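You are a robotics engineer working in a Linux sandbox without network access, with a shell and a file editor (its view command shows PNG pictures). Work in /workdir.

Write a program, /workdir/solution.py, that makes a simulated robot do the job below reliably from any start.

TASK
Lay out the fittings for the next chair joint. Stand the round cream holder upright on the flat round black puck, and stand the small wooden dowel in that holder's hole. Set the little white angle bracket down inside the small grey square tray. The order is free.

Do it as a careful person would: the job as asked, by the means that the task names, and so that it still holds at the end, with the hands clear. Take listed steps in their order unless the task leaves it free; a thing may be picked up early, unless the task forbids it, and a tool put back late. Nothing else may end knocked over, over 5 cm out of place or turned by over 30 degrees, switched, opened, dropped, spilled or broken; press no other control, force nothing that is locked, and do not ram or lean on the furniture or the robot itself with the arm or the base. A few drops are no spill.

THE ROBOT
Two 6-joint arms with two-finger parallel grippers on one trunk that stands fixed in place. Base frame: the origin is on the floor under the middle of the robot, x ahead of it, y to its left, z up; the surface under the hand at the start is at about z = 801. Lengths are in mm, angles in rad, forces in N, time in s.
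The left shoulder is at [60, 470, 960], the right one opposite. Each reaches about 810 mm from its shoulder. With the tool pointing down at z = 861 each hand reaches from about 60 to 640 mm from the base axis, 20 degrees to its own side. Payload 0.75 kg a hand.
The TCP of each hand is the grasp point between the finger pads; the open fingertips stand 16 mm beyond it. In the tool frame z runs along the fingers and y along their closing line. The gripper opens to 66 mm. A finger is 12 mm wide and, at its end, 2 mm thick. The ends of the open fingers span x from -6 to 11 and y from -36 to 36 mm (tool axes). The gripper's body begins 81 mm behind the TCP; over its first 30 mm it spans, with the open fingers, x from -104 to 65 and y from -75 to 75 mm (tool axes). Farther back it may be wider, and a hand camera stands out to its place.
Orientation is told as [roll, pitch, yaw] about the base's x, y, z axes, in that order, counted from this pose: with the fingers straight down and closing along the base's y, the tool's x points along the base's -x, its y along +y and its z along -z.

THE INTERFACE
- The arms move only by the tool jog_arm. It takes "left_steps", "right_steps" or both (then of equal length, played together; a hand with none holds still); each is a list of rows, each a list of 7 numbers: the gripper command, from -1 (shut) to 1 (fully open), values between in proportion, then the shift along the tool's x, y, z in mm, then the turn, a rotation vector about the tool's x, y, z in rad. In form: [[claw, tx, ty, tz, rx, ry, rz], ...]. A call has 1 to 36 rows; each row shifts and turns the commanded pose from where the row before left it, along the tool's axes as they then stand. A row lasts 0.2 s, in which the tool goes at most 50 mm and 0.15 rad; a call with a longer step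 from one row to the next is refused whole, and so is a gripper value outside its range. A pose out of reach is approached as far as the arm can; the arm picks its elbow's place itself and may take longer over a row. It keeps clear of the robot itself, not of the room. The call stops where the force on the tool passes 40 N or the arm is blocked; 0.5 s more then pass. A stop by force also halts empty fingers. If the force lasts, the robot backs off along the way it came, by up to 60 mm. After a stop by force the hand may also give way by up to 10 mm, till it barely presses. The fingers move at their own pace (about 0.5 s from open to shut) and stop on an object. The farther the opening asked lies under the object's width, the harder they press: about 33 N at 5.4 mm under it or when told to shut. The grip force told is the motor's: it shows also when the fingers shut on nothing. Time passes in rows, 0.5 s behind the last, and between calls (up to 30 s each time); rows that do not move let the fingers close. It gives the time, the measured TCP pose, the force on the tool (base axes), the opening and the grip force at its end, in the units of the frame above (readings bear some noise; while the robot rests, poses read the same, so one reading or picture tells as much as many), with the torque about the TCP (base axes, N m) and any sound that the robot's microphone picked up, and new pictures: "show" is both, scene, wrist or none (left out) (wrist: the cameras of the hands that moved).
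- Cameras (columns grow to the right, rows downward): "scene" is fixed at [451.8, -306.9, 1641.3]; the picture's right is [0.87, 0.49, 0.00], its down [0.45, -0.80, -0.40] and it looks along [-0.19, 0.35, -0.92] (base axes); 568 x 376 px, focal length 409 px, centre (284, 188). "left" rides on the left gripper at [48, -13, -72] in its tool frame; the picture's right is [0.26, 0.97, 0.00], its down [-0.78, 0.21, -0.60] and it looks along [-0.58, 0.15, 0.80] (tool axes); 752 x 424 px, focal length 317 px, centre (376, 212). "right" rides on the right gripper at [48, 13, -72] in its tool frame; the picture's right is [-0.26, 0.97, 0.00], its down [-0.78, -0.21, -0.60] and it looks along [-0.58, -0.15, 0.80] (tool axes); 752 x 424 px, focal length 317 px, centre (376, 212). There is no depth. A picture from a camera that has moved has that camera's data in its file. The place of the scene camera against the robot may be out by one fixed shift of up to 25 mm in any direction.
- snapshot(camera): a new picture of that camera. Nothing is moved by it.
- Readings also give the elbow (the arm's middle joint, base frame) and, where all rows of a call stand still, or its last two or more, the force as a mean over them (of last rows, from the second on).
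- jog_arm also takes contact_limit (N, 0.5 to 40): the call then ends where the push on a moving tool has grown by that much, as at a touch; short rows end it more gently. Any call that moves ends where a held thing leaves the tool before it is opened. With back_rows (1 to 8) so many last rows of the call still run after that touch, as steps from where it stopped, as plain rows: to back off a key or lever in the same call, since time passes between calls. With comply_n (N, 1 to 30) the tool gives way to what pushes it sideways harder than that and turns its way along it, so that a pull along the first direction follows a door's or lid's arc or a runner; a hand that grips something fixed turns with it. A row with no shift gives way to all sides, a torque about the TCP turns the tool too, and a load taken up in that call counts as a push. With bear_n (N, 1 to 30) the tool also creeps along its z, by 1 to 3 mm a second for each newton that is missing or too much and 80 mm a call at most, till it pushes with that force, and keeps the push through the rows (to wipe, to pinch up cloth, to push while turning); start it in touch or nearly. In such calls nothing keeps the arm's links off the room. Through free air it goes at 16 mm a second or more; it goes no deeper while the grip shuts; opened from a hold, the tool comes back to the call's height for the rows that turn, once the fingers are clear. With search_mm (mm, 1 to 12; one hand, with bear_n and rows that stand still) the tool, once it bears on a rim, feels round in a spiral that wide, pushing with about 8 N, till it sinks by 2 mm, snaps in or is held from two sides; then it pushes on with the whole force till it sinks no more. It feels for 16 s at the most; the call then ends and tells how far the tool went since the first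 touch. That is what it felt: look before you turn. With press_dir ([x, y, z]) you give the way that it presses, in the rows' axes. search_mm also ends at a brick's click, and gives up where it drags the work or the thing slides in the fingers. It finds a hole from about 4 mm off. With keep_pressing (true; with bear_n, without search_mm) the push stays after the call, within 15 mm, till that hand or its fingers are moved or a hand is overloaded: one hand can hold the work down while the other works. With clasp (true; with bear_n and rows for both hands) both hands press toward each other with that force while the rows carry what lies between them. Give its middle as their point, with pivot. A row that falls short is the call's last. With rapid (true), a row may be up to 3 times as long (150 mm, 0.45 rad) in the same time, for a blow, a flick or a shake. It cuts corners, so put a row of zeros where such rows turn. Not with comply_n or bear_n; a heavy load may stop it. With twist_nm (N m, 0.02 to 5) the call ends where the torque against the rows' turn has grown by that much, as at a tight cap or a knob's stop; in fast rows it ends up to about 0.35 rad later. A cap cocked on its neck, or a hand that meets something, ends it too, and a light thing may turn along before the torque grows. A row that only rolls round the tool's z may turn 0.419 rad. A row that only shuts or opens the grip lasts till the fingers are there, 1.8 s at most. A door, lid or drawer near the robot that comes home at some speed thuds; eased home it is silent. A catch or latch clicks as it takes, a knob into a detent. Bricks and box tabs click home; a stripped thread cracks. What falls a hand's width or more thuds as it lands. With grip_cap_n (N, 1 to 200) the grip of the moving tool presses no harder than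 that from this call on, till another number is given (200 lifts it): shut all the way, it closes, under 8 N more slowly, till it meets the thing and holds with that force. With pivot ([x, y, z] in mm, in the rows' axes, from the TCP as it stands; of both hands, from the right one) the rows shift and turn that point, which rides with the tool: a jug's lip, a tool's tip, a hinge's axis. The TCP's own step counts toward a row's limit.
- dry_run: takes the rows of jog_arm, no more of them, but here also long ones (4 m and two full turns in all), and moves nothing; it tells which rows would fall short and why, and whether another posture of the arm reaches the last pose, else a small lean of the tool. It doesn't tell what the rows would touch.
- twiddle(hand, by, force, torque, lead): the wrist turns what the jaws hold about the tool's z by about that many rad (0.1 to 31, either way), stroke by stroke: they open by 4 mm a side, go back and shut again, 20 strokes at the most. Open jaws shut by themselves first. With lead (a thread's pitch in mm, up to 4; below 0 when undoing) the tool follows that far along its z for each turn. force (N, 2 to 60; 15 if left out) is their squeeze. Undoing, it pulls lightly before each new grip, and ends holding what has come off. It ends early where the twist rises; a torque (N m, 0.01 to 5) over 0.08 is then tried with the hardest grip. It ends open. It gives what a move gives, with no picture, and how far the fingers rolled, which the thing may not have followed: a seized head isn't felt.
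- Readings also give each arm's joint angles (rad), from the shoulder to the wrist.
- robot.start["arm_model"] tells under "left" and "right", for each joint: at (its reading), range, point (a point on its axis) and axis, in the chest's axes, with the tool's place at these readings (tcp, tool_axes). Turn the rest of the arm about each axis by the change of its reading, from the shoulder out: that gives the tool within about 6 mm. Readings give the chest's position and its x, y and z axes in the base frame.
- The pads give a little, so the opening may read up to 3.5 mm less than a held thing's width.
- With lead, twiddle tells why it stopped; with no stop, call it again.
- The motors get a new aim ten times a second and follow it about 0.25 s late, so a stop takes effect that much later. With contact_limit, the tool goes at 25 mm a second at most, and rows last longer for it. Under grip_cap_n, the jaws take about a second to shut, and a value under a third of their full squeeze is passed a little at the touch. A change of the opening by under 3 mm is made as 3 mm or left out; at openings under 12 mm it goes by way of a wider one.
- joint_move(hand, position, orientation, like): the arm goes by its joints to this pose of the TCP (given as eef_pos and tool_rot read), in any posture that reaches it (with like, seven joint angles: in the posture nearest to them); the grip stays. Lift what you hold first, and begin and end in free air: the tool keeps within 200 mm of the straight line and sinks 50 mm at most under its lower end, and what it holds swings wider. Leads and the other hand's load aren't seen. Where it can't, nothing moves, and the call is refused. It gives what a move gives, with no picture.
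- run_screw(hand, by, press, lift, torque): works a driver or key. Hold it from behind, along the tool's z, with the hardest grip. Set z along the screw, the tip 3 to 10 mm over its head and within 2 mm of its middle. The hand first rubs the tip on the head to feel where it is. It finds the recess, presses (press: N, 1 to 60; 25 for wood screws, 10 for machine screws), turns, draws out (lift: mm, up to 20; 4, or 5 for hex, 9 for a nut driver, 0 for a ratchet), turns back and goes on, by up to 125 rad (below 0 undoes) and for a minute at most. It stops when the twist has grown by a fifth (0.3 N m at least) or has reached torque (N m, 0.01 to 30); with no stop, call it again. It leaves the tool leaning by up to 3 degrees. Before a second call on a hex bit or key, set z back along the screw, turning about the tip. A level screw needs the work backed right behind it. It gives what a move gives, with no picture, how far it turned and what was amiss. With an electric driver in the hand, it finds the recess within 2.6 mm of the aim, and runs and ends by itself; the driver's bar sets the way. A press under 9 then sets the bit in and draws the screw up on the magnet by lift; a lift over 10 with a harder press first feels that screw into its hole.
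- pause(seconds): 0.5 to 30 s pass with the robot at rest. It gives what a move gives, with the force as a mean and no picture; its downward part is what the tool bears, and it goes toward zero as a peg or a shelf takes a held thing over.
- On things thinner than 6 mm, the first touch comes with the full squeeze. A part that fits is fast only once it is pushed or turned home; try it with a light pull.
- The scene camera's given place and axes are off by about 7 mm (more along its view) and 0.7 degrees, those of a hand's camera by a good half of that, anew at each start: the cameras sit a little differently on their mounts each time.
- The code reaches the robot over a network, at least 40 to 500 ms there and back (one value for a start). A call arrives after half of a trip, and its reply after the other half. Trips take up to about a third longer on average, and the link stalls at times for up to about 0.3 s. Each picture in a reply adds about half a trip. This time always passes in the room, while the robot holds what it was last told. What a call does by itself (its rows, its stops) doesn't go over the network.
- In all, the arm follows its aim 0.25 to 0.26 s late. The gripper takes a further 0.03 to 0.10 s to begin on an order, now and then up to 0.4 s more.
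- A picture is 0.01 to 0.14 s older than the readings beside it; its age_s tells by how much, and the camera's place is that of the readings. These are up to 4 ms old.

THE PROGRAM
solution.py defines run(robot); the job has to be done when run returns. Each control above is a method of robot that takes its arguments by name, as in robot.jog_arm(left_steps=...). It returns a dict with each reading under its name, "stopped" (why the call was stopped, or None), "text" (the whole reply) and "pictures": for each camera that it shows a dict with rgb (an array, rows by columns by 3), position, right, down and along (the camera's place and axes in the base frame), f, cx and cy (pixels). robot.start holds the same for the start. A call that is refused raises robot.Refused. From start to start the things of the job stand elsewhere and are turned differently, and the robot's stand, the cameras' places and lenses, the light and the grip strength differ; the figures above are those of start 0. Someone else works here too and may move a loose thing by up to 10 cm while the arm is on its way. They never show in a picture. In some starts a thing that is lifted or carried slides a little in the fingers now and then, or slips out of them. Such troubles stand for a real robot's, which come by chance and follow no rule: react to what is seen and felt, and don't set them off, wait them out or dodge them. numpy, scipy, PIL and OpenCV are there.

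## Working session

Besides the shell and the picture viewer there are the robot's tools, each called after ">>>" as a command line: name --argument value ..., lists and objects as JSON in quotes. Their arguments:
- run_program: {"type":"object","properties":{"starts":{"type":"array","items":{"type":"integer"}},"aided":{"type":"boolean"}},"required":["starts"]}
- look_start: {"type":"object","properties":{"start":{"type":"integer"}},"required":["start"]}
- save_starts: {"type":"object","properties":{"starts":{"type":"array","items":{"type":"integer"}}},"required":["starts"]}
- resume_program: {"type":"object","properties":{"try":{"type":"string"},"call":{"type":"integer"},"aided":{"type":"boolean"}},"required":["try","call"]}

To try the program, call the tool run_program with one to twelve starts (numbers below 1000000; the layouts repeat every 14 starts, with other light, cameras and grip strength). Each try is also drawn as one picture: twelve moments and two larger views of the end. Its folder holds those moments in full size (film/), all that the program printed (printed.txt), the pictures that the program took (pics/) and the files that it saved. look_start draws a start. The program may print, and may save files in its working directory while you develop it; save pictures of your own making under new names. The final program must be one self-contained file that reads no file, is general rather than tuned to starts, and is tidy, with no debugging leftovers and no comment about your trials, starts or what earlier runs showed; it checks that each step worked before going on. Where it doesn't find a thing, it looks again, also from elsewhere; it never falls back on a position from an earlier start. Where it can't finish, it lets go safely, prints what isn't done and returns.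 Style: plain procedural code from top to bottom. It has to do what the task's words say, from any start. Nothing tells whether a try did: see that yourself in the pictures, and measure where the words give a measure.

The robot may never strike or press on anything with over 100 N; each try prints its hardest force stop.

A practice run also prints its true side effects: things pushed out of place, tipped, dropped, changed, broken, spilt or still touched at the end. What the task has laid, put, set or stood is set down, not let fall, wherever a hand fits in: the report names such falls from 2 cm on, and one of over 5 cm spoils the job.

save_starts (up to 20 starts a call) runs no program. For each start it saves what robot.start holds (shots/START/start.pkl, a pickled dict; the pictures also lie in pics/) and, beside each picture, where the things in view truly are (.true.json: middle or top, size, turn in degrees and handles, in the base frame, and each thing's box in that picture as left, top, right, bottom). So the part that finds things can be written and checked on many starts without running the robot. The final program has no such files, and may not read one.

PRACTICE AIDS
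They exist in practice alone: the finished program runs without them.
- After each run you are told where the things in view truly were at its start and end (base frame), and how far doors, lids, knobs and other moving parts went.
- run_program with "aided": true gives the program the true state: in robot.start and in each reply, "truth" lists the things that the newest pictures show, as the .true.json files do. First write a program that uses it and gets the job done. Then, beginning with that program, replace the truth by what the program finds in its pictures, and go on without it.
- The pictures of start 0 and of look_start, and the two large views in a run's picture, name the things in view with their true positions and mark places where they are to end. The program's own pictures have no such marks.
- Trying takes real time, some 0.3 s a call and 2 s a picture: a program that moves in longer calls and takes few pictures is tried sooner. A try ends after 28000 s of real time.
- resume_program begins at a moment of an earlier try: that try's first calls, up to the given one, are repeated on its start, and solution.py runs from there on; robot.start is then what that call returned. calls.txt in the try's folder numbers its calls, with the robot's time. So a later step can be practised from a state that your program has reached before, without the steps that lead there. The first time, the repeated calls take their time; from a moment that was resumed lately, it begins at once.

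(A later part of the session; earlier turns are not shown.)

View /workdir/m_wrist.png

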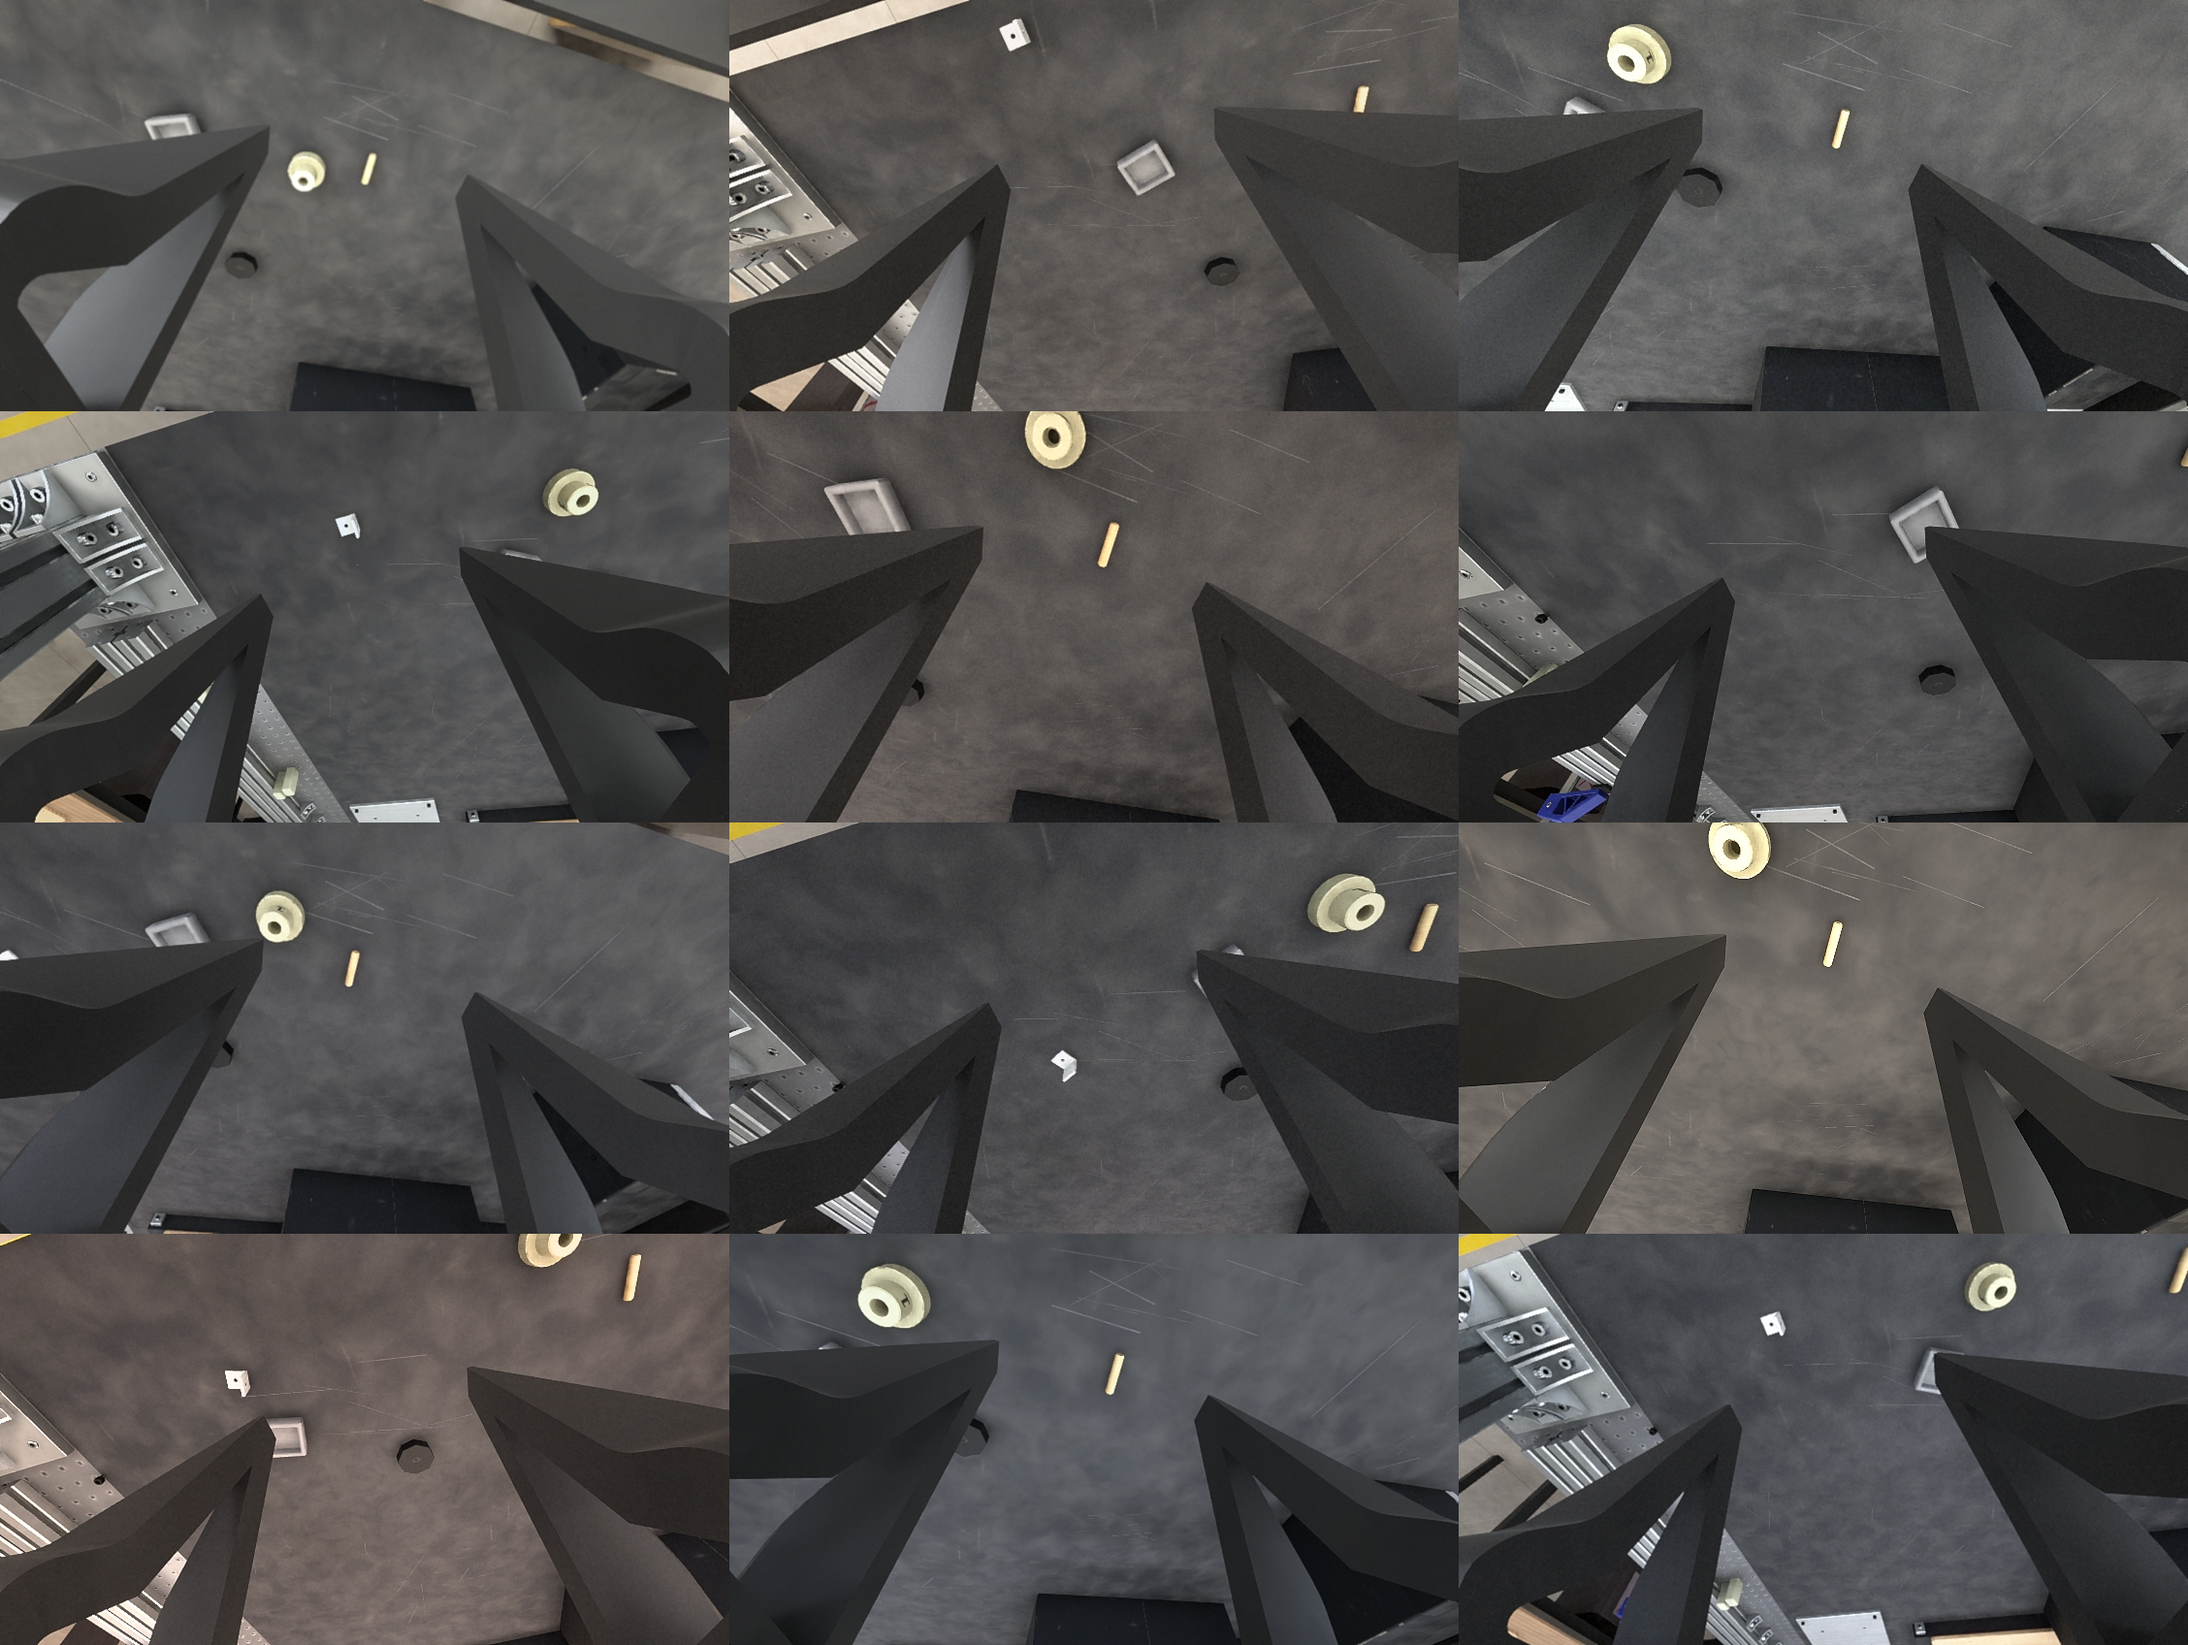

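```bash
cd /workdir; mkdir -p dev; cat > dev/base.py <<'EOF'
import numpy as np, pickle, os
from scipy.spatial.transform import Rotation as Rot
R0=np.diag([-1.,1,-1])
def rpy(r): return Rot.from_euler('xyz',r).as_matrix()@R0
LOG=[]
class S: pass
def pose(r,h): return np.array(r[h+'_eef_pos'],float), rpy(r[h+'_tool_rot'])
def init(robot):
    S.robot=robot; S.last=robot.start; S.cmd={h:pose(robot.start,h) for h in('left','right')}; S.grip={'left':1.,'right':1.}
    LOG.clear(); LOG.append(dict(tag='start',r=robot.start))
def goto(h,p,R,tag='',show=None,step=40,astep=.14,hold=0,grip=None,**kw):
    p0,Ra=S.cmd[h]; p=np.array(p,float)
    if grip is not None: S.grip[h]=grip
    rv=Rot.from_matrix(Ra.T@R).as_rotvec()
    n=int(max(1,np.ceil(np.linalg.norm(p-p0)/step),np.ceil(np.linalg.norm(rv)/astep)))
    rows=[];Rc=Ra
    for i in range(n):
        rows.append([S.grip[h],*(Rc.T@(p-p0)/n),*(rv/n)]); Rc=Rc@Rot.from_rotvec(rv/n).as_matrix()
    rows+=[[S.grip[h],0,0,0,0,0,0]]*hold
    rows=[[float(x) for x in r] for r in rows]
    if show: kw['show']=show
    r=S.robot.jog_arm(**{h+'_steps':rows},**kw); S.last=r; S.cmd[h]=(p,R)
    pm,Rm=pose(r,h)
    print(f"{tag:10s} {h[0]} t={r['clock']:.1f} cmd",p.round(1),'err',(pm-p).round(1),'rerr',np.degrees(Rot.from_matrix(Rm@R.T).as_rotvec()).round(1),'F',r[h+'_contact_force'],'w',r[h+'_grip_width'],r[h+'_finger_force'],r['stopped'] or '')
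    LOG.append(dict(tag=tag,r=r,h=h,cmd=(p,R)))
    return r
def snap(c,tag=''):
    r=S.robot.snapshot(camera=c); LOG.append(dict(tag=tag,r=r)); return r
def save(): pickle.dump(LOG,open('log.pkl','wb'))
def truth(r,name):
    return [t for t in r['truth'] if t['name']==name][0]
EOF
cat dev/base.py > solution.py; cat >> solution.py <<'EOF'
def run(robot):
    init(robot); print(os.getcwd(), os.listdir('.')); print(robot.start['truth'])
    h='left'
    p,R=S.cmd[h]
    for i in range(3): r=goto(h,p,R,'zero')
    print(r['text']); print(r.keys())
    R=rpy([0,0,0])
    goto(h,[322,64,950],R,'holder',show='wrist')
    goto(h,[322,64,950],R,'zero')
    goto(h,[322,64,950],R,'zero',hold=3)
    r=goto(h,[322,64,885],R,'holder',show='both')
    print(r['text']);
    p=np.array([322,64,885.])
    for ax in range(3):
        for d in [1,1,1,1,1,1,-1,-1,-1,-1,-1,-1]:
            p[ax]+=d; goto(h,p.copy(),R,'step%d'%ax)
    goto(h,[340,64,885],rpy([0,0,1.2]),'holder',show='wrist')
    goto(h,[380,150,900],R,'dowel',show='wrist')
    goto(h,[380,150,850],R,'dowel',show='wrist')
    goto(h,[380,150,950],R,'up')
    goto(h,[300,250,1050],R,'up')
    h='right'
    goto(h,[362,-256,920],R,'br',show='wrist')
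    goto(h,[362,-256,865],R,'br',show='wrist')
    goto(h,[362,-256,865],rpy([0,0,1.2]),'br',show='wrist')
    goto(h,[441,-238,865],R,'tray',show='wrist')
    goto(h,[520,-93,865],R,'puck',show='wrist')
    for g in [.5,0,-.5,-.75,-1]:
        goto(h,[520,-93,865],R,'puck',show='wrist',grip=g,hold=2)
    save()
EOF
```

```text
(no output)
```

>>> run_program --starts '[0]' --aided true

```text
start 0: the program ran to its end; ended at 73 s after 58 calls; force stops 0; side effects: none; picture: runs/002_start0/film.png
truly, at the start (base frame, mm): dowel holder 1 middle [322.0, 64.0, 819.0], turned -50.0 degrees; locating puck middle [520.0, -93.0, 808.0], turned -9.0 degrees; wooden dowel middle [380.0, 150.0, 805.0], turned -90.0 degrees; hole of dowel holder 1 top [322.0, 64.0, 815.0], turned -50.0 degrees; seat bracket middle [362.0, -256.0, 812.0], turned -108.0 degrees; bracket nest top [441.0, -238.0, 806.0], turned -15.0 degrees; bracket tray middle [441.0, -238.0, 809.0], turned -15.0 degrees
truly, at the end (base frame, mm): dowel holder 1 middle [322.0, 64.0, 819.0], turned -50.0 degrees; locating puck middle [520.0, -93.0, 808.0], turned -9.0 degrees; wooden dowel middle [380.0, 150.0, 805.0], turned -90.0 degrees; hole of dowel holder 1 top [322.0, 64.0, 815.0], turned -50.0 degrees; seat bracket middle [362.0, -256.0, 812.0], turned -108.0 degrees; bracket nest top [441.0, -238.0, 806.0], turned -15.0 degrees; bracket tray middle [441.0, -238.0, 809.0], turned -15.0 degrees; taped riser block middle [552.0, 562.0, 881.0], turned -90.0 degrees
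 err [ 0.3  1.  -3.9] rerr [ 0.3  0.3 -0.1] F [-1.6, 3.5, -1.9] w 65.9 0.0 
step2      l t=38.8 cmd [322.  64. 890.] err [ 0.3  0.9 -2.8] rerr [ 0.3  0.3 -0.1] F [-1.5, 2.9, -2.0] w 65.9 0.0 
step2      l t=39.8 cmd [322.  64. 889.] err [ 0.3  0.9 -1.7] rerr [ 0.3  0.3 -0.1] F [-2.2, 3.5, -1.2] w 65.9 0.0 
step2      l t=40.7 cmd [322.  64. 888.] err [ 0.3  0.9 -0.7] rerr [ 0.3  0.2 -0.1] F [0.4, -0.4, 0.5] w 65.9 0.2 
step2      l t=41.7 cmd [322.  64. 887.] err [0.4 0.9 0.3] rerr [ 0.3  0.2 -0.1] F [-0.1, -0.3, 1.1] w 65.9 0.1 
step2      l t=42.6 cmd [322.  64. 886.] err [0.5 0.5 1.3] rerr [ 0.2  0.2 -0.1] F [0.1, -1.0, 2.3] w 65.9 0.0 
step2      l t=43.6 cmd [322.  64. 885.] err [0.6 0.2 2.3] rerr [ 0.1  0.1 -0.1] F [0.1, 0.1, 2.8] w 65.9 0.1 
holder     l t=46.2 cmd [340.  64. 885.] err [-1.7  0.4  3.9] rerr [-0.3 -0.2 -0.5] F [-13.2, 15.8, -0.8] w 65.9 0.1 
dowel      l t=48.9 cmd [380. 150. 900.] err [ -1.6  -0.6 -11. ] rerr [0.8 1.2 0.4] F [12.7, -14.9, -2.5] w 65.9 0.0 
dowel      l t=50.2 cmd [380. 150. 850.] err [ 1.4 -3.1  8.4] rerr [-0.8 -0.3  0.3] F [2.5, -2.6, 6.2] w 65.9 0.0 
up         l t=51.7 cmd [380. 150. 950.] err [ -4.1   4.  -18.6] rerr [0.9 1.5 0.3] F [-1.1, 0.7, -9.5] w 65.9 0.0 
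up         l t=53.4 cmd [ 300.  250. 1050.] err [ 2.4 -2.8 -4.6] rerr [-0.2  0.5  0.2] F [9.5, -11.2, 2.6] w 65.9 0.1 
br         r t=55.4 cmd [ 362. -256.  920.] err [0.8 4.3 9. ] rerr [ 0.6 -0.4 -0.1] F [0.2, 1.1, 6.0] w 65.9 0.1 
br         r t=56.7 cmd [ 362. -256.  865.] err [1.1 3.  7.2] rerr [ 0.7 -0.4 -0.2] F [1.2, 2.2, 6.0] w 65.9 0.2 
br         r t=59.4 cmd [ 362. -256.  865.] err [1.1 2.  4.7] rerr [ 0.7 -0.5 -0.2] F [1.7, 0.9, 3.8] w 65.9 0.1 
tray       r t=62.1 cmd [ 441. -238.  865.] err [-2.7  1.8  4.5] rerr [ 0.4 -0.2  0.5] F [-13.0, -6.6, 0.4] w 65.9 0.2 
puck       r t=64.1 cmd [520. -93. 865.] err [-0.5  0.8 -0.2] rerr [-0.2  0.4  0.2] F [-10.0, -7.9, 0.7] w 65.9 0.0 
puck       r t=65.8 cmd [520. -93. 865.] err [ -1.4   0.2 -17.4] rerr [-0.9  1.3  0.2] F [6.4, 4.6, -3.9] w 50.0 0.1 
puck       r t=67.5 cmd [520. -93. 865.] err [0.3 1.6 0.9] rerr [-0.   0.2  0.2] F [-5.3, -4.6, 1.9] w 32.9 0.2 
puck       r t=69.2 cmd [520. -93. 865.] err [ -1.5   0.4 -18.1] rerr [-0.9  1.2 -0.1] F [11.4, 9.1, -3.4] w 17.0 0.1 
puck       r t=70.8 cmd [520. -93. 865.] err [0.4 2.1 2.1] rerr [ 0.1 -0.  -0.1] F [-7.5, -6.2, 1.6] w 8.1 0.0 
puck       r t=72.3 cmd [520. -93. 865.] err [-0.8  1.8 -5.8] rerr [-0.2  0.7 -0.1] F [3.7, 2.5, 0.5] w 0.0 25.7
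```

```bash
cd /workdir; ls runs/002_start0 runs/002_start0/pics; cat runs/002_start0/printed.txt | cut -c1-220 | head -110; head -20 runs/002_start0/calls.txt
```

```text
runs/002_start0:
calls.txt
film
film.png
log.pkl
pics
printed.txt
solution.py

runs/002_start0/pics:
000_left.json
000_left.png
000_right.json
000_right.png
000_scene.json
000_scene.png
004_left.json
004_left.png
008_left.json
008_left.png
008_scene.json
008_scene.png
051_left.json
051_left.png
052_left.json
052_left.png
054_left.json
054_left.png
057_right.json
057_right.png
059_right.json
059_right.png
060_right.json
060_right.png
061_right.json
061_right.png
063_right.json
063_right.png
064_right.json
064_right.png
065_right.json
065_right.png
067_right.json
067_right.png
068_right.json
068_right.png
069_right.json
069_right.png
/workdir/runs/002_start0 ['.link', 'solution.py', 'printed.txt', 'pics']
[{'name': 'dowel holder 1', 'centre': [322.0, 64.0, 819.0], 'size': [43.0, 42.0, 35.0], 'yaw': -50.0, 'tilt': 0, 'foot_top_z': [801.0, 836.0]}, {'name': 'locating puck', 'centre': [520.0, -93.0, 808.0], 'size': [47.0, 47
zero       l t=0.9 cmd [ 267.2  113.2 1071.4] err [0. 0. 0.] rerr [0. 0. 0.] F [-1.7, 1.4, -2.0] w 65.9 0.0 
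zero       l t=1.8 cmd [ 267.2  113.2 1071.4] err [0. 0. 0.] rerr [0. 0. 0.] F [-0.5, 2.6, -2.7] w 65.9 0.1 
zero       l t=2.8 cmd [ 267.2  113.2 1071.4] err [0.  0.  0.1] rerr [0. 0. 0.] F [-0.5, 1.7, -2.3] w 65.9 0.1 
clock: 2.8
left_eef_pos: [267.2, 113.2, 1071.5]
left_tool_rot: [0.011, 0.005, 0.0]
left_contact_force: [-0.5, 1.7, -2.3]
left_mean force: [-1.35, 1.54, -1.96]
left_ft_torque: [-0.27, -0.15, -0.01]
left_grip_width: 65.9
left_finger_force: 0.1
left_joint angles: [1.044, 0.194, 0.0, 1.283, 0.0, 1.677, 1.044]
left_elbow: [118.0, 370.1, 1243.0]
right_eef_pos: [316.5, -159.9, 1099.6]
right_tool_rot: [-0.007, 0.005, 0.002]
right_contact_force: [-0.2, 1.0, 1.0]
right_mean force: [0.37, 0.45, 0.91]
right_ft_torque: [-0.02, 0.01, 0.0]
right_grip_width: 65.9
right_finger_force: 0.1
right_joint angles: [0.88, 0.169, 0.0, 1.222, 0.0, 1.761, 0.878]
right_elbow: [129.9, -385.8, 1246.1]
left joints allow a turn about the tool's z of: [4.014, -1.92]
chest position: [-0.1, 0.0, 960.0]
chest axes: [[1.0, 0.0, 0.0], [0.0, 1.0, 0.0], [0.0, 0.0, 1.0]]
dict_keys(['stopped', 'text', 'clock', 'left_eef_pos', 'left_tool_rot', 'left_contact_force', 'left_mean force', 'left_ft_torque', 'left_grip_width', 'left_finger_force', 'left_joint angles', 'left_elbow', 'right_eef_pos
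holder     l t=4.5 cmd [322.  64. 950.] err [-3.1  4.1  3.4] rerr [ 0.2  0.1 -0.1] F [-8.8, 13.0, -1.5] w 65.9 0.0 
zero       l t=5.7 cmd [322.  64. 950.] err [-2.4  3.9  3.4] rerr [0. 0. 0.] F [-7.8, 12.5, -0.6] w 65.9 0.0 
zero       l t=7.2 cmd [322.  64. 950.] err [-2.2  3.7  3.5] rerr [ 0.  -0.1  0. ] F [-7.3, 9.6, 0.1] w 65.9 0.0 
holder     l t=8.4 cmd [322.  64. 885.] err [ 2.1 -0.9  9.1] rerr [-0.6 -0.4 -0.1] F [1.2, -2.1, 5.6] w 65.9 0.1 
clock: 8.4
left_eef_pos: [324.1, 63.1, 894.1]
left_tool_rot: [-0.011, -0.007, -0.002]
left_contact_force: [1.2, -2.1, 5.6]
left_ft_torque: [0.37, 0.18, -0.01]
left_grip_width: 65.9
left_finger_force: 0.1
left_joint angles: [0.995, 0.515, 0.0, 1.389, 0.0, 1.225, 0.993]
left_elbow: [169.0, 302.9, 1191.8]
right_eef_pos: [316.5, -159.9, 1099.5]
right_tool_rot: [-0.007, 0.005, 0.002]
right_contact_force: [-0.2, 0.2, -0.4]
right_ft_torque: [-0.02, -0.02, -0.01]
right_grip_width: 65.9
right_finger_force: 0.1
right_joint angles: [0.88, 0.169, 0.0, 1.222, 0.0, 1.761, 0.878]
right_elbow: [129.9, -385.8, 1246.1]
left joints allow a turn about the tool's z of: [4.014, -1.92]
chest position: [-0.1, 0.0, 960.0]
chest axes: [[1.0, 0.0, 0.0], [0.0, 1.0, 0.0], [0.0, 0.0, 1.0]]
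step0      l t=9.6 cmd [323.  64. 885.] err [ 1.3 -1.   7.6] rerr [-0.6 -0.4 -0.1] F [0.4, -2.4, 6.5] w 65.9 0.0 
step0      l t=10.6 cmd [324.  64. 885.] err [ 0.3 -0.9  7.1] rerr [-0.6 -0.4 -0.1] F [0.3, -0.5, 5.5] w 65.9 0.0 
step0      l t=11.6 cmd [325.  64. 885.] err [-0.1 -0.4  5.5] rerr [-0.4 -0.3 -0.1] F [-4.2, 5.9, 3.1] w 65.9 0.0 
step0      l t=12.6 cmd [326.  64. 885.] err [-0.5  0.2  4.7] rerr [-0.4 -0.3 -0.1] F [-8.5, 11.7, 0.7] w 65.9 0.0 
step0      l t=13.6 cmd [327.  64. 885.] err [-0.5  0.2  3.9] rerr [-0.3 -0.2 -0.1] F [-11.1, 16.6, -1.2] w 65.9 0.1 
step0      l t=14.6 cmd [328.  64. 885.] err [-0.6  0.3  4. ] rerr [-0.3 -0.2 -0.1] F [-11.3, 16.0, -0.9] w 65.9 0.1 
step0      l t=15.5 cmd [327.  64. 885.] err [0.6 0.2 4. ] rerr [-0.3 -0.2 -0.1] F [-5.5, 9.1, 0.3] w 65.9 0.0 
step0      l t=16.5 cmd [326.  64. 885.] err [1.6 0.1 4. ] rerr [-0.3 -0.2 -0.1] F [1.2, 0.4, 3.2] w 65.9 0.1 
step0      l t=17.5 cmd [325.  64. 885.] err [ 1.8 -0.5  3.7] rerr [-0.3 -0.2 -0.1] F [-0.5, 1.6, 1.4] w 65.9 0.2 
step0      l t=18.4 cmd [324.  64. 885.] err [ 1.7 -0.6  3.5] rerr [-0.3 -0.2 -0.1] F [5.0, -5.5, 4.2] w 65.9 0.0 
step0      l t=19.4 cmd [323.  64. 885.] err [ 1.4 -0.6  2.1] rerr [-0.1 -0.1 -0.1] F [5.9, -6.6, 4.5] w 65.9 0.0 
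step0      l t=20.4 cmd [322.  64. 885.] err [ 2.2 -0.5  1.9] rerr [-0.1 -0.1 -0.1] F [3.9, -6.6, 4.2] w 65.9 0.1 
step1      l t=21.3 cmd [322.  65. 885.] err [ 0.6 -1.   0.7] rerr [ 0.1  0.1 -0.1] F [6.7, -9.0, 3.9] w 65.9 0.0 
step1      l t=22.3 cmd [322.  66. 885.] err [-0.1 -0.8 -1.3] rerr [ 0.2  0.1 -0.1] F [6.6, -10.3, 3.8] w 65.9 0.0 
step1      l t=23.2 cmd [322.  67. 885.] err [-0.2 -1.6 -1.5] rerr [ 0.2  0.2 -0.1] F [6.4, -10.5, 2.3] w 65.9 0.1 
step1      l t=24.2 cmd [322.  68. 885.] err [-1.  -1.1 -3.2] rerr [ 0.5  0.3 -0.1] F [7.4, -12.6, 1.3] w 65.9 0.0 
step1      l t=25.2 cmd [322.  69. 885.] err [-0.7 -1.  -4. ] rerr [ 0.6  0.4 -0.1] F [7.2, -12.8, 0.8] w 65.9 0.1 
step1      l t=26.1 cmd [322.  70. 885.] err [-0.2 -1.5 -4.1] rerr [ 0.6  0.4 -0.1] F [6.7, -12.1, 0.6] w 65.9 0.0 
step1      l t=27.1 cmd [322.  69. 885.] err [-0.3 -0.4 -4.4] rerr [ 0.5  0.4 -0.1] F [8.0, -12.4, 1.9] w 65.9 0.1 
step1      l t=28.0 cmd [322.  68. 885.] err [-0.3  0.7 -4.5] rerr [ 0.5  0.4 -0.1] F [1.2, -1.7, -0.9] w 65.9 0.1 
step1      l t=29.0 cmd [322.  67. 885.] err [-0.3  1.6 -4.4] rerr [ 0.5  0.4 -0.1] F [-3.7, 4.6, -3.5] w 65.9 0.1 
step1      l t=30.0 cmd [322.  66. 885.] err [ 0.1  1.9 -3.7] rerr [ 0.4  0.3 -0.1] F [-6.7, 10.7, -4.1] w 65.9 0.1 
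step1      l t=30.9 cmd [322.  65. 885.] err [ 0.4  1.8 -1.8] rerr [ 0.3  0.2 -0.1] F [-7.8, 11.8, -4.5] w 65.9 0.0 
step1      l t=31.9 cmd [322.  64. 885.] err [ 0.4  2.5 -1.6] rerr [ 0.3  0.2 -0.1] F [-5.5, 9.1, -2.9] w 65.9 0.0 
step2      l t=32.9 cmd [322.  64. 886.] err [ 0.7  1.1 -1.1] rerr [ 0.1  0.1 -0.1] F [-8.4, 12.7, -3.0] w 65.9 0.0 
step2      l t=33.9 cmd [322.  64. 887.] err [ 0.6  1.  -1.9] rerr [ 0.1  0.1 -0.1] F [-6.1, 9.5, -2.8] w 65.9 0.1 
step2      l t=34.9 cmd [322.  64. 888.] err [ 0.2  1.3 -2.6] rerr [ 0.2  0.2 -0.1] F [-6.6, 11.3, -3.6] w 65.9 0.0 
step2      l t=35.9 cmd [322.  64. 889.] err [ 0.   1.3 -3.4] rerr [ 0.3  0.2 -0.1] F [-5.5, 8.5, -3.9] w 65.9 0.0 
step2      l t=36.9 cmd [322.  64. 890.] err [ 0.2  1.2 -3.2] rerr [ 0.4  0.3 -0.1] F [-6.8, 10.4, -4.6] w 65.9 0.1 
step2      l t=37.8 cmd [322.  64. 891.] err [ 0.3  1.  -3.9] rerr [ 0.3  0.3 -0.1] F [-1.6, 3.5, -1.9] w 65.9 0.0 
step2      l t=38.8 cmd [322.  64. 890.] err [ 0.3  0.9 -2.8] rerr [ 0.3  0.3 -0.1] F [-1.5, 2.9, -2.0] w 65.9 0.0 
step2      l t=39.8 cmd [322.  64. 889.] err [ 0.3  0.9 -1.7] rerr [ 0.3  0.3 -0.1] F [-2.2, 3.5, -1.2] w 65.9 0.0 
step2      l t=40.7 cmd [322.  64. 888.] err [ 0.3  0.9 -0.7] rerr [ 0.3  0.2 -0.1] F [0.4, -0.4, 0.5] w 65.9 0.2 
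step2      l t=41.7 cmd [322.  64. 887.] err [0.4 0.9 0.3] rerr [ 0.3  0.2 -0.1] F [-0.1, -0.3, 1.1] w 65.9 0.1 
step2      l t=42.6 cmd [322.  64. 886.] err [0.5 0.5 1.3] rerr [ 0.2  0.2 -0.1] F [0.1, -1.0, 2.3] w 65.9 0.0 
step2      l t=43.6 cmd [322.  64. 885.] err [0.6 0.2 2.3] rerr [ 0.1  0.1 -0.1] F [0.1, 0.1, 2.8] w 65.9 0.1 
holder     l t=46.2 cmd [340.  64. 885.] err [-1.7  0.4  3.9] rerr [-0.3 -0.2 -0.5] F [-13.2, 15.8, -0.8] w 65.9 0.1 
dowel      l t=48.9 cmd [380. 150. 900.] err [ -1.6  -0.6 -11. ] rerr [0.8 1.2 0.4] F [12.7, -14.9, -2.5] w 65.9 0.0 
dowel      l t=50.2 cmd [380. 150. 850.] err [ 1.4 -3.1  8.4] rerr [-0.8 -0.3  0.3] F [2.5, -2.6, 6.2] w 65.9 0.0 
up         l t=51.7 cmd [380. 150. 950.] err [ -4.1   4.  -18.6] rerr [0.9 1.5 0.3] F [-1.1, 0.7, -9.5] w 65.9 0.0 
up         l t=53.4 cmd [ 300.  250. 1050.] err [ 2.4 -2.8 -4.6] rerr [-0.2  0.5  0.2] F [9.5, -11.2, 2.6] w 65.9 0.1 
br         r t=55.4 cmd [ 362. -256.  920.] err [0.8 4.3 9. ] rerr [ 0.6 -0.4 -0.1] F [0.2, 1.1, 6.0] w 65.9 0.1 
br         r t=56.7 cmd [ 362. -256.  865.] err [1.1 3.  7.2] rerr [ 0.7 -0.4 -0.2] F [1.2, 2.2, 6.0] w 65.9 0.2 
br         r t=59.4 cmd [ 362. -256.  865.] err [1.1 2.  4.7] rerr [ 0.7 -0.5 -0.2] F [1.7, 0.9, 3.8] w 65.9 0.1 
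tray       r t=62.1 cmd [ 441. -238.  865.] err [-2.7  1.8  4.5] rerr [ 0.4 -0.2  0.5] F [-13.0, -6.6, 0.4] w 65.9 0.2 
puck       r t=64.1 cmd [520. -93. 865.] err [-0.5  0.8 -0.2] rerr [-0.2  0.4  0.2] F [-10.0, -7.9, 0.7] w 65.9 0.0 
puck       r t=65.8 cmd [520. -93. 865.] err [ -1.4   0.2 -17.4] rerr [-0.9  1.3  0.2] F [6.4, 4.6, -3.9] w 50.0 0.1 
puck       r t=67.5 cmd [520. -93. 865.] err [0.3 1.6 0.9] rerr [-0.   0.2  0.2] F [-5.3, -4.6, 1.9] w 32.9 0.2 
puck       r t=69.2 cmd [520. -93. 865.] err [ -1.5   0.4 -18.1] rerr [-0.9  1.2 -0.1] F [11.4, 9.1, -3.4] w 17.0 0.1 
puck       r t=70.8 cmd [520. -93. 865.] err [0.4 2.1 2.1] rerr [ 0.1 -0.  -0.1] F [-7.5, -6.2, 1.6] w 8.1 0.0 
puck       r t=72.3 cmd [520. -93. 865.] err [-0.8  1.8 -5.8] rerr [-0.2  0.7 -0.1] F [3.7, 2.5, 0.5] w 0.0 25.7 
1 0.9 s jog_arm
2 1.8 s jog_arm
3 2.8 s jog_arm
4 4.5 s jog_arm
5 5.7 s jog_arm
6 7.2 s jog_arm
7 8.4 s jog_arm
8 9.6 s jog_arm
9 10.6 s jog_arm
10 11.6 s jog_arm
11 12.6 s jog_arm
12 13.6 s jog_arm
13 14.6 s jog_arm
14 15.5 s jog_arm
15 16.5 s jog_arm
16 17.5 s jog_arm
17 18.4 s jog_arm
18 19.4 s jog_arm
19 20.4 s jog_arm
20 21.3 s jog_arm
```

```bash
cd /workdir; cat > dev/mont.py <<'EOF'
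import sys
from PIL import Image, ImageDraw
def mont(files,out,cols=3,crop=None,scale=1):
    ims=[Image.open(f).convert('RGB') for f in files]
    if crop: ims=[i.crop(crop) for i in ims]
    if scale!=1: ims=[i.resize((int(i.width*scale),int(i.height*scale)),Image.BICUBIC) for i in ims]
    w=max(i.width for i in ims);h=max(i.height for i in ims)
    W=Image.new('RGB',(w*cols,h*((len(ims)+cols-1)//cols)))
    for k,i in enumerate(ims):
        ImageDraw.Draw(i).text((3,3),'/'.join(files[k].split('/')[-3::2]),fill=(0,255,0))
        W.paste(i,(w*(k%cols),h*(k//cols)))
    W.save(out)
if __name__=='__main__':
    mont(sys.argv[1:],'/workdir/m.png')
EOF
cd runs/002_start0/pics; python3 /workdir/dev/mont.py 008_left.png 051_left.png 054_left.png 059_right.png 060_right.png 061_right.png 063_right.png 067_right.png 069_right.png
```

```text
(no output)
```

View /workdir/m.png

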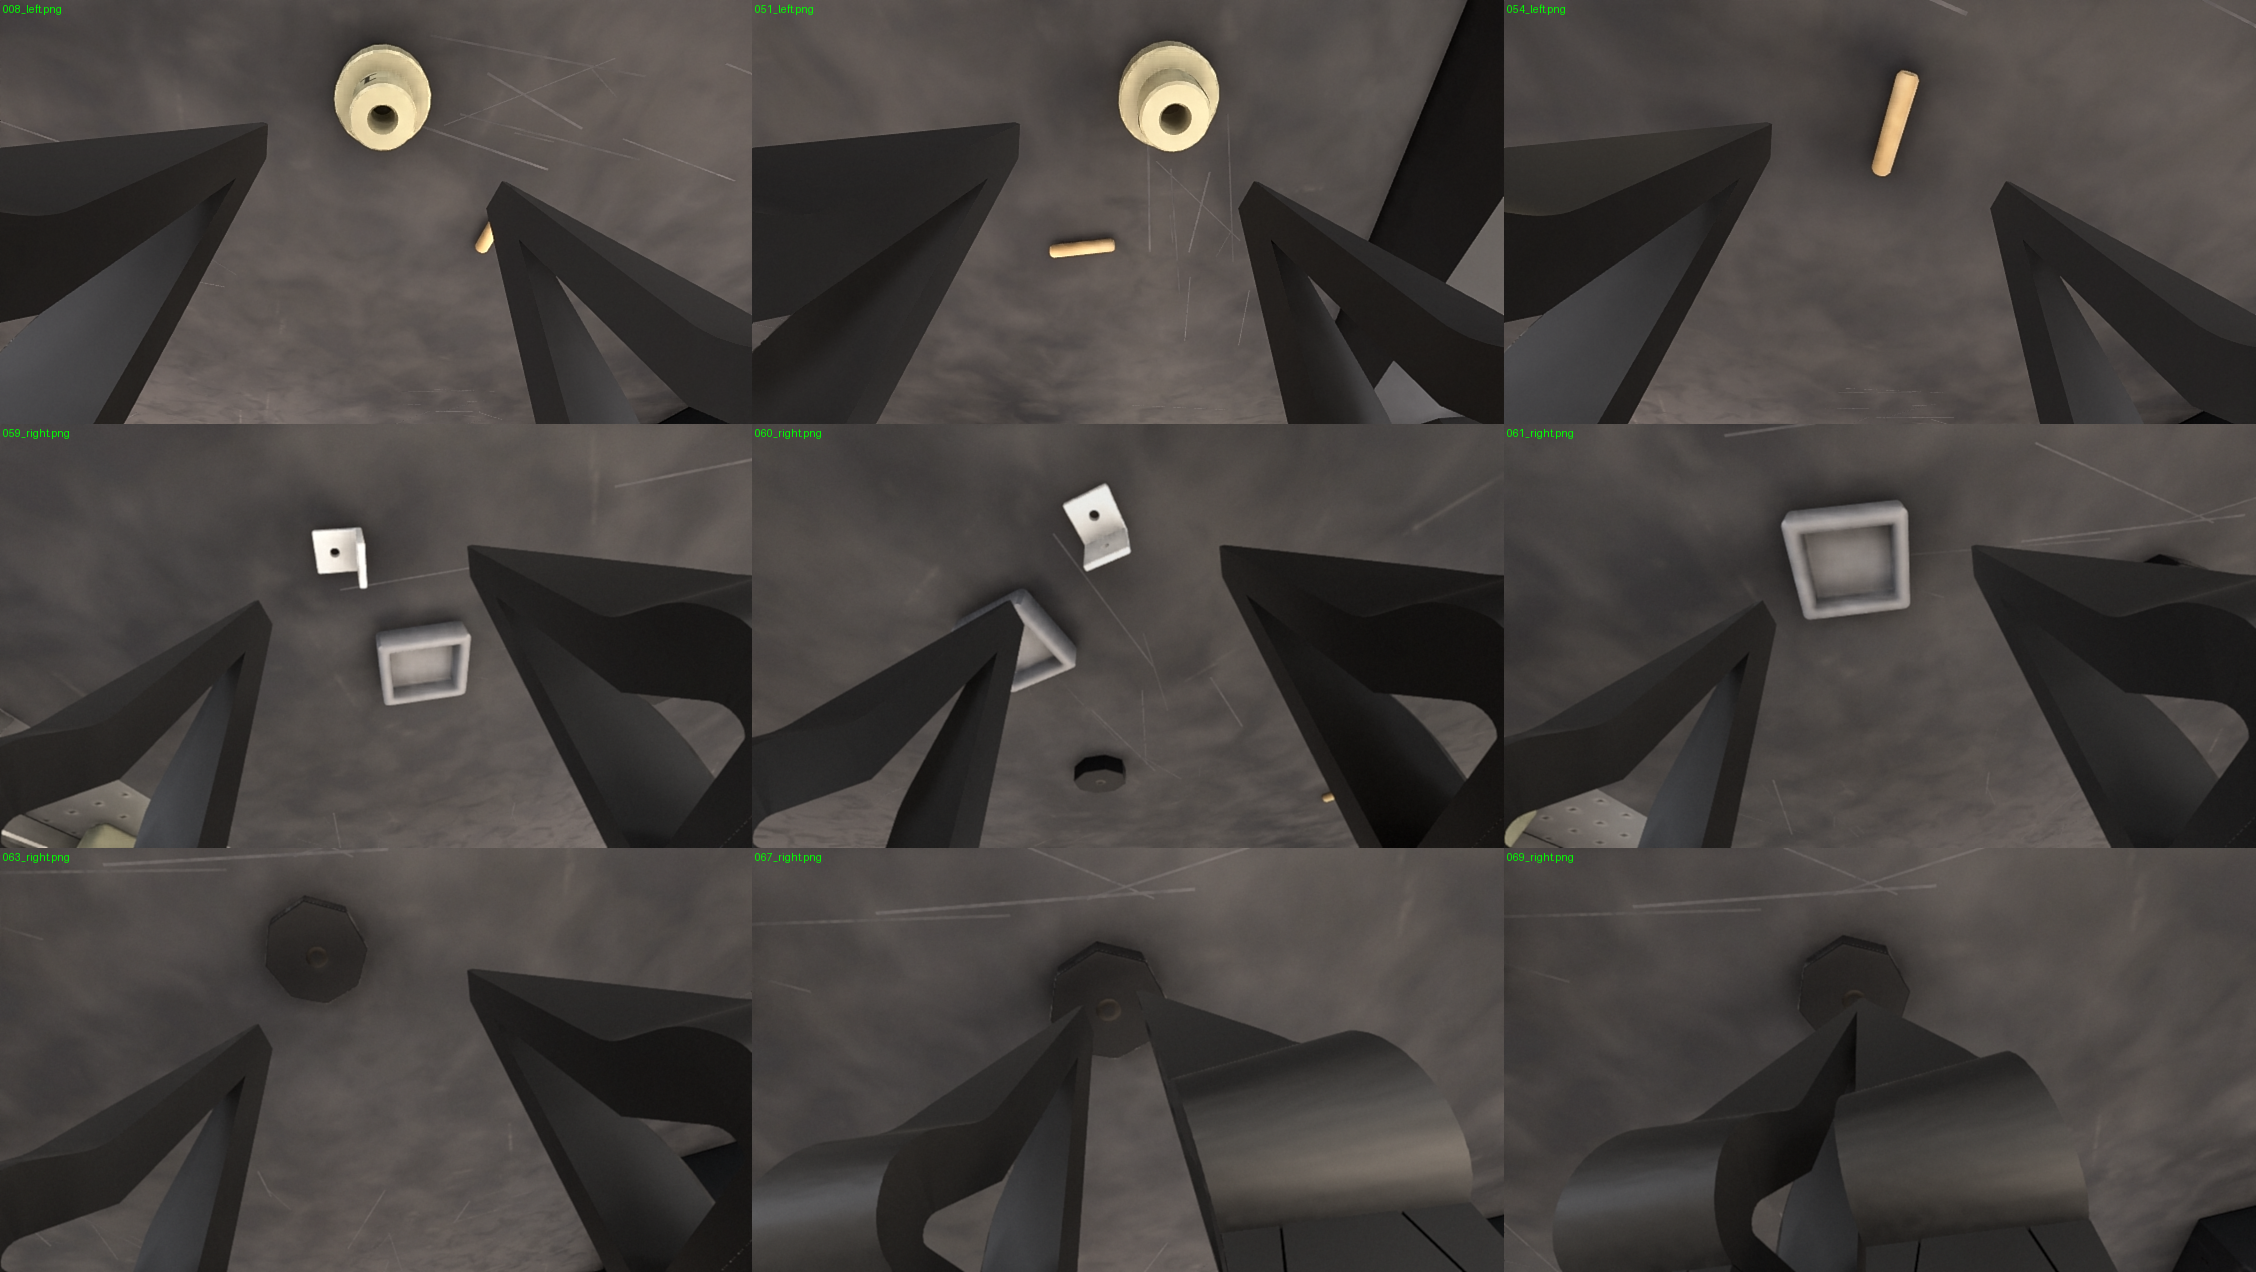

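```bash
cd /workdir; cat >> dev/base.py <<'EOF'
def pause(h,s=.5,tag='pause'):
    r=S.robot.pause(seconds=s); p,R=S.cmd[h]; pm,Rm=pose(r,h); S.last=r
    print(f"{tag:10s} {h[0]} t={r['clock']:.1f} cmd",p.round(1),'err',(pm-p).round(1),'rerr',np.degrees(Rot.from_matrix(Rm@R.T).as_rotvec()).round(1),'F',r[h+'_contact_force'],'w',r[h+'_grip_width'],r[h+'_finger_force'],r['stopped'] or '')
    LOG.append(dict(tag=tag,r=r,h=h,cmd=(p,R))); return r
EOF
cat dev/base.py > solution.py; cat >> solution.py <<'EOF'
def run(robot):
    init(robot)
    R=rpy([0,0,0])
    goto('left',[300,250,1050],R,'up')
    h='right'; P=[520,-93,885]
    goto(h,[441,-238,885],R,'tray')
    goto(h,P,R,'puck')
    for i in range(5): pause(h)
    for i in range(5): goto(h,P,R,'zero1')
    for i in range(5): goto(h,P,R,'zero3',hold=2)
    for i in range(3): goto(h,P,R,'zero10',hold=9)
    for g in [.5,0,-.5]:
        goto(h,P,R,'grip',grip=g)
        for i in range(2): pause(h)
    for g in [1,.5,0,-.5]:
        goto(h,P,R,'grip3',grip=g,hold=2)
        for i in range(2): pause(h)
    for st in [40,10,4]:
        for d in [[0,0,40],[0,0,0],[40,0,0],[0,0,0],[0,40,0],[0,0,0]]:
            goto(h,np.add(P,d),R,'mv%d'%st,step=st)
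            pause(h,1)
    r=snap('right'); print(r.keys(), r['text'])
    save()
EOF
```

```text
(no output)
```

>>> run_program --starts '[0]' --aided true

```text
start 0: the program ran to its end; ended at 125 s after 79 calls; force stops 0; side effects: none; picture: runs/003_start0/film.png
truly, at the start (base frame, mm): dowel holder 1 middle [322.0, 64.0, 819.0], turned -50.0 degrees; locating puck middle [520.0, -93.0, 808.0], turned -9.0 degrees; wooden dowel middle [380.0, 150.0, 805.0], turned -90.0 degrees; hole of dowel holder 1 top [322.0, 64.0, 815.0], turned -50.0 degrees; seat bracket middle [362.0, -256.0, 812.0], turned -108.0 degrees; bracket nest top [441.0, -238.0, 806.0], turned -15.0 degrees; bracket tray middle [441.0, -238.0, 809.0], turned -15.0 degrees
truly, at the end (base frame, mm): dowel holder 1 middle [322.0, 64.0, 819.0], turned -50.0 degrees; locating puck middle [479.0, -44.0, 808.0], turned -17.0 degrees; wooden dowel middle [380.0, 150.0, 805.0], turned -90.0 degrees; hole of dowel holder 1 top [322.0, 64.0, 815.0], turned -50.0 degrees; seat bracket middle [362.0, -256.0, 812.0], turned -108.0 degrees; bracket nest top [441.0, -238.0, 806.0], turned -15.0 degrees; bracket tray middle [441.0, -238.0, 809.0], turned -15.0 degrees; taped riser block middle [552.0, 562.0, 881.0], turned -90.0 degrees
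[ 0.2 -0.1 -0.1] F [5.1, 4.4, 3.7] w 17.0 0.0 
mv10       r t=85.2 cmd [560. -93. 885.] err [-35.9  -5.8 -30.2] rerr [-0.3  0.6 -0.1] F [-14.6, -11.9, 0.1] w 17.0 0.1 
pause      r t=87.0 cmd [560. -93. 885.] err [-37.   -7.  -46.8] rerr [-1.   1.5 -0.1] F [18.4, 15.2, -2.7] w 17.0 0.1 
mv10       r t=88.5 cmd [520. -93. 885.] err [-32.2  -5.4 -39.9] rerr [-0.4  0.6  0. ] F [17.7, 14.5, -3.0] w 17.0 0.1 
pause      r t=90.3 cmd [520. -93. 885.] err [-36.   -6.3 -42.5] rerr [-1.   1.2  0.1] F [-6.8, -5.9, -5.6] w 17.0 0.1 
mv10       r t=91.9 cmd [520. -53. 885.] err [-32.4  -6.4 -27.8] rerr [-0.1  0.2  0. ] F [-12.3, -11.9, -0.5] w 17.0 0.0 
pause      r t=93.6 cmd [520. -53. 885.] err [-31.6  -5.2 -26. ] rerr [ 0.2 -0.1  0. ] F [5.7, 5.7, 4.5] w 17.0 0.1 
mv10       r t=95.2 cmd [520. -93. 885.] err [-38.   -6.7 -49. ] rerr [-1.6  2.  -0.1] F [16.1, 15.1, -4.0] w 17.0 0.0 
pause      r t=97.0 cmd [520. -93. 885.] err [-38.7  -7.4 -49.4] rerr [-1.7  2.  -0.1] F [1.3, 1.9, -6.1] w 17.0 0.1 
mv4        r t=99.8 cmd [520. -93. 925.] err [-36.1  -6.9 -51.1] rerr [-1.4  1.8  0. ] F [4.0, 2.7, -7.1] w 17.0 0.1 
pause      r t=101.7 cmd [520. -93. 925.] err [-35.9  -6.6 -49.8] rerr [-1.3  1.7  0. ] F [8.0, 7.4, -4.7] w 17.0 0.1 
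mv4        r t=104.5 cmd [520. -93. 885.] err [-32.1  -3.7 -25.1] rerr [ 0.2 -0.1  0. ] F [8.4, 5.7, 4.3] w 17.0 0.2 
pause      r t=106.2 cmd [520. -93. 885.] err [-32.3  -3.7 -25.9] rerr [0.1 0.  0. ] F [5.5, 5.4, 3.3] w 17.0 0.0 
mv4        r t=109.0 cmd [560. -93. 885.] err [-35.4  -4.2 -29.7] rerr [-0.3  0.6 -0.1] F [-6.4, -5.6, 2.1] w 17.0 0.0 
pause      r t=110.7 cmd [560. -93. 885.] err [-33.6  -2.9 -24.9] rerr [ 0.2 -0.1 -0.1] F [-8.0, -6.3, 2.2] w 17.0 0.1 
mv4        r t=113.6 cmd [520. -93. 885.] err [-37.2 -10.7 -51.9] rerr [-2.   2.3  0.2] F [4.0, 0.7, -6.0] w 17.0 0.0 
pause      r t=115.3 cmd [520. -93. 885.] err [-36.   -9.6 -49.8] rerr [-1.7  2.   0.1] F [2.3, 1.6, -6.5] w 17.0 0.0 
mv4        r t=118.1 cmd [520. -53. 885.] err [-30.5  -4.1 -23.5] rerr [ 0.4 -0.3  0. ] F [-4.1, -5.1, 2.2] w 17.0 0.2 
pause      r t=119.8 cmd [520. -53. 885.] err [-30.5  -3.9 -23.5] rerr [ 0.4 -0.3  0. ] F [3.3, 3.2, 3.4] w 17.0 0.2 
mv4        r t=122.6 cmd [520. -93. 885.] err [-36.3  -4.5 -46.8] rerr [-1.3  1.5  0. ] F [24.7, 22.0, -2.6] w 17.0 0.0 
pause      r t=124.4 cmd [520. -93. 885.] err [-36.2  -4.6 -46.5] rerr [-1.3  1.5 -0.1] F [21.8, 19.8, -3.0] w 17.0 0.0 
dict_keys(['stopped', 'text', 'taken', 'truth', 'pictures']) taken
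```

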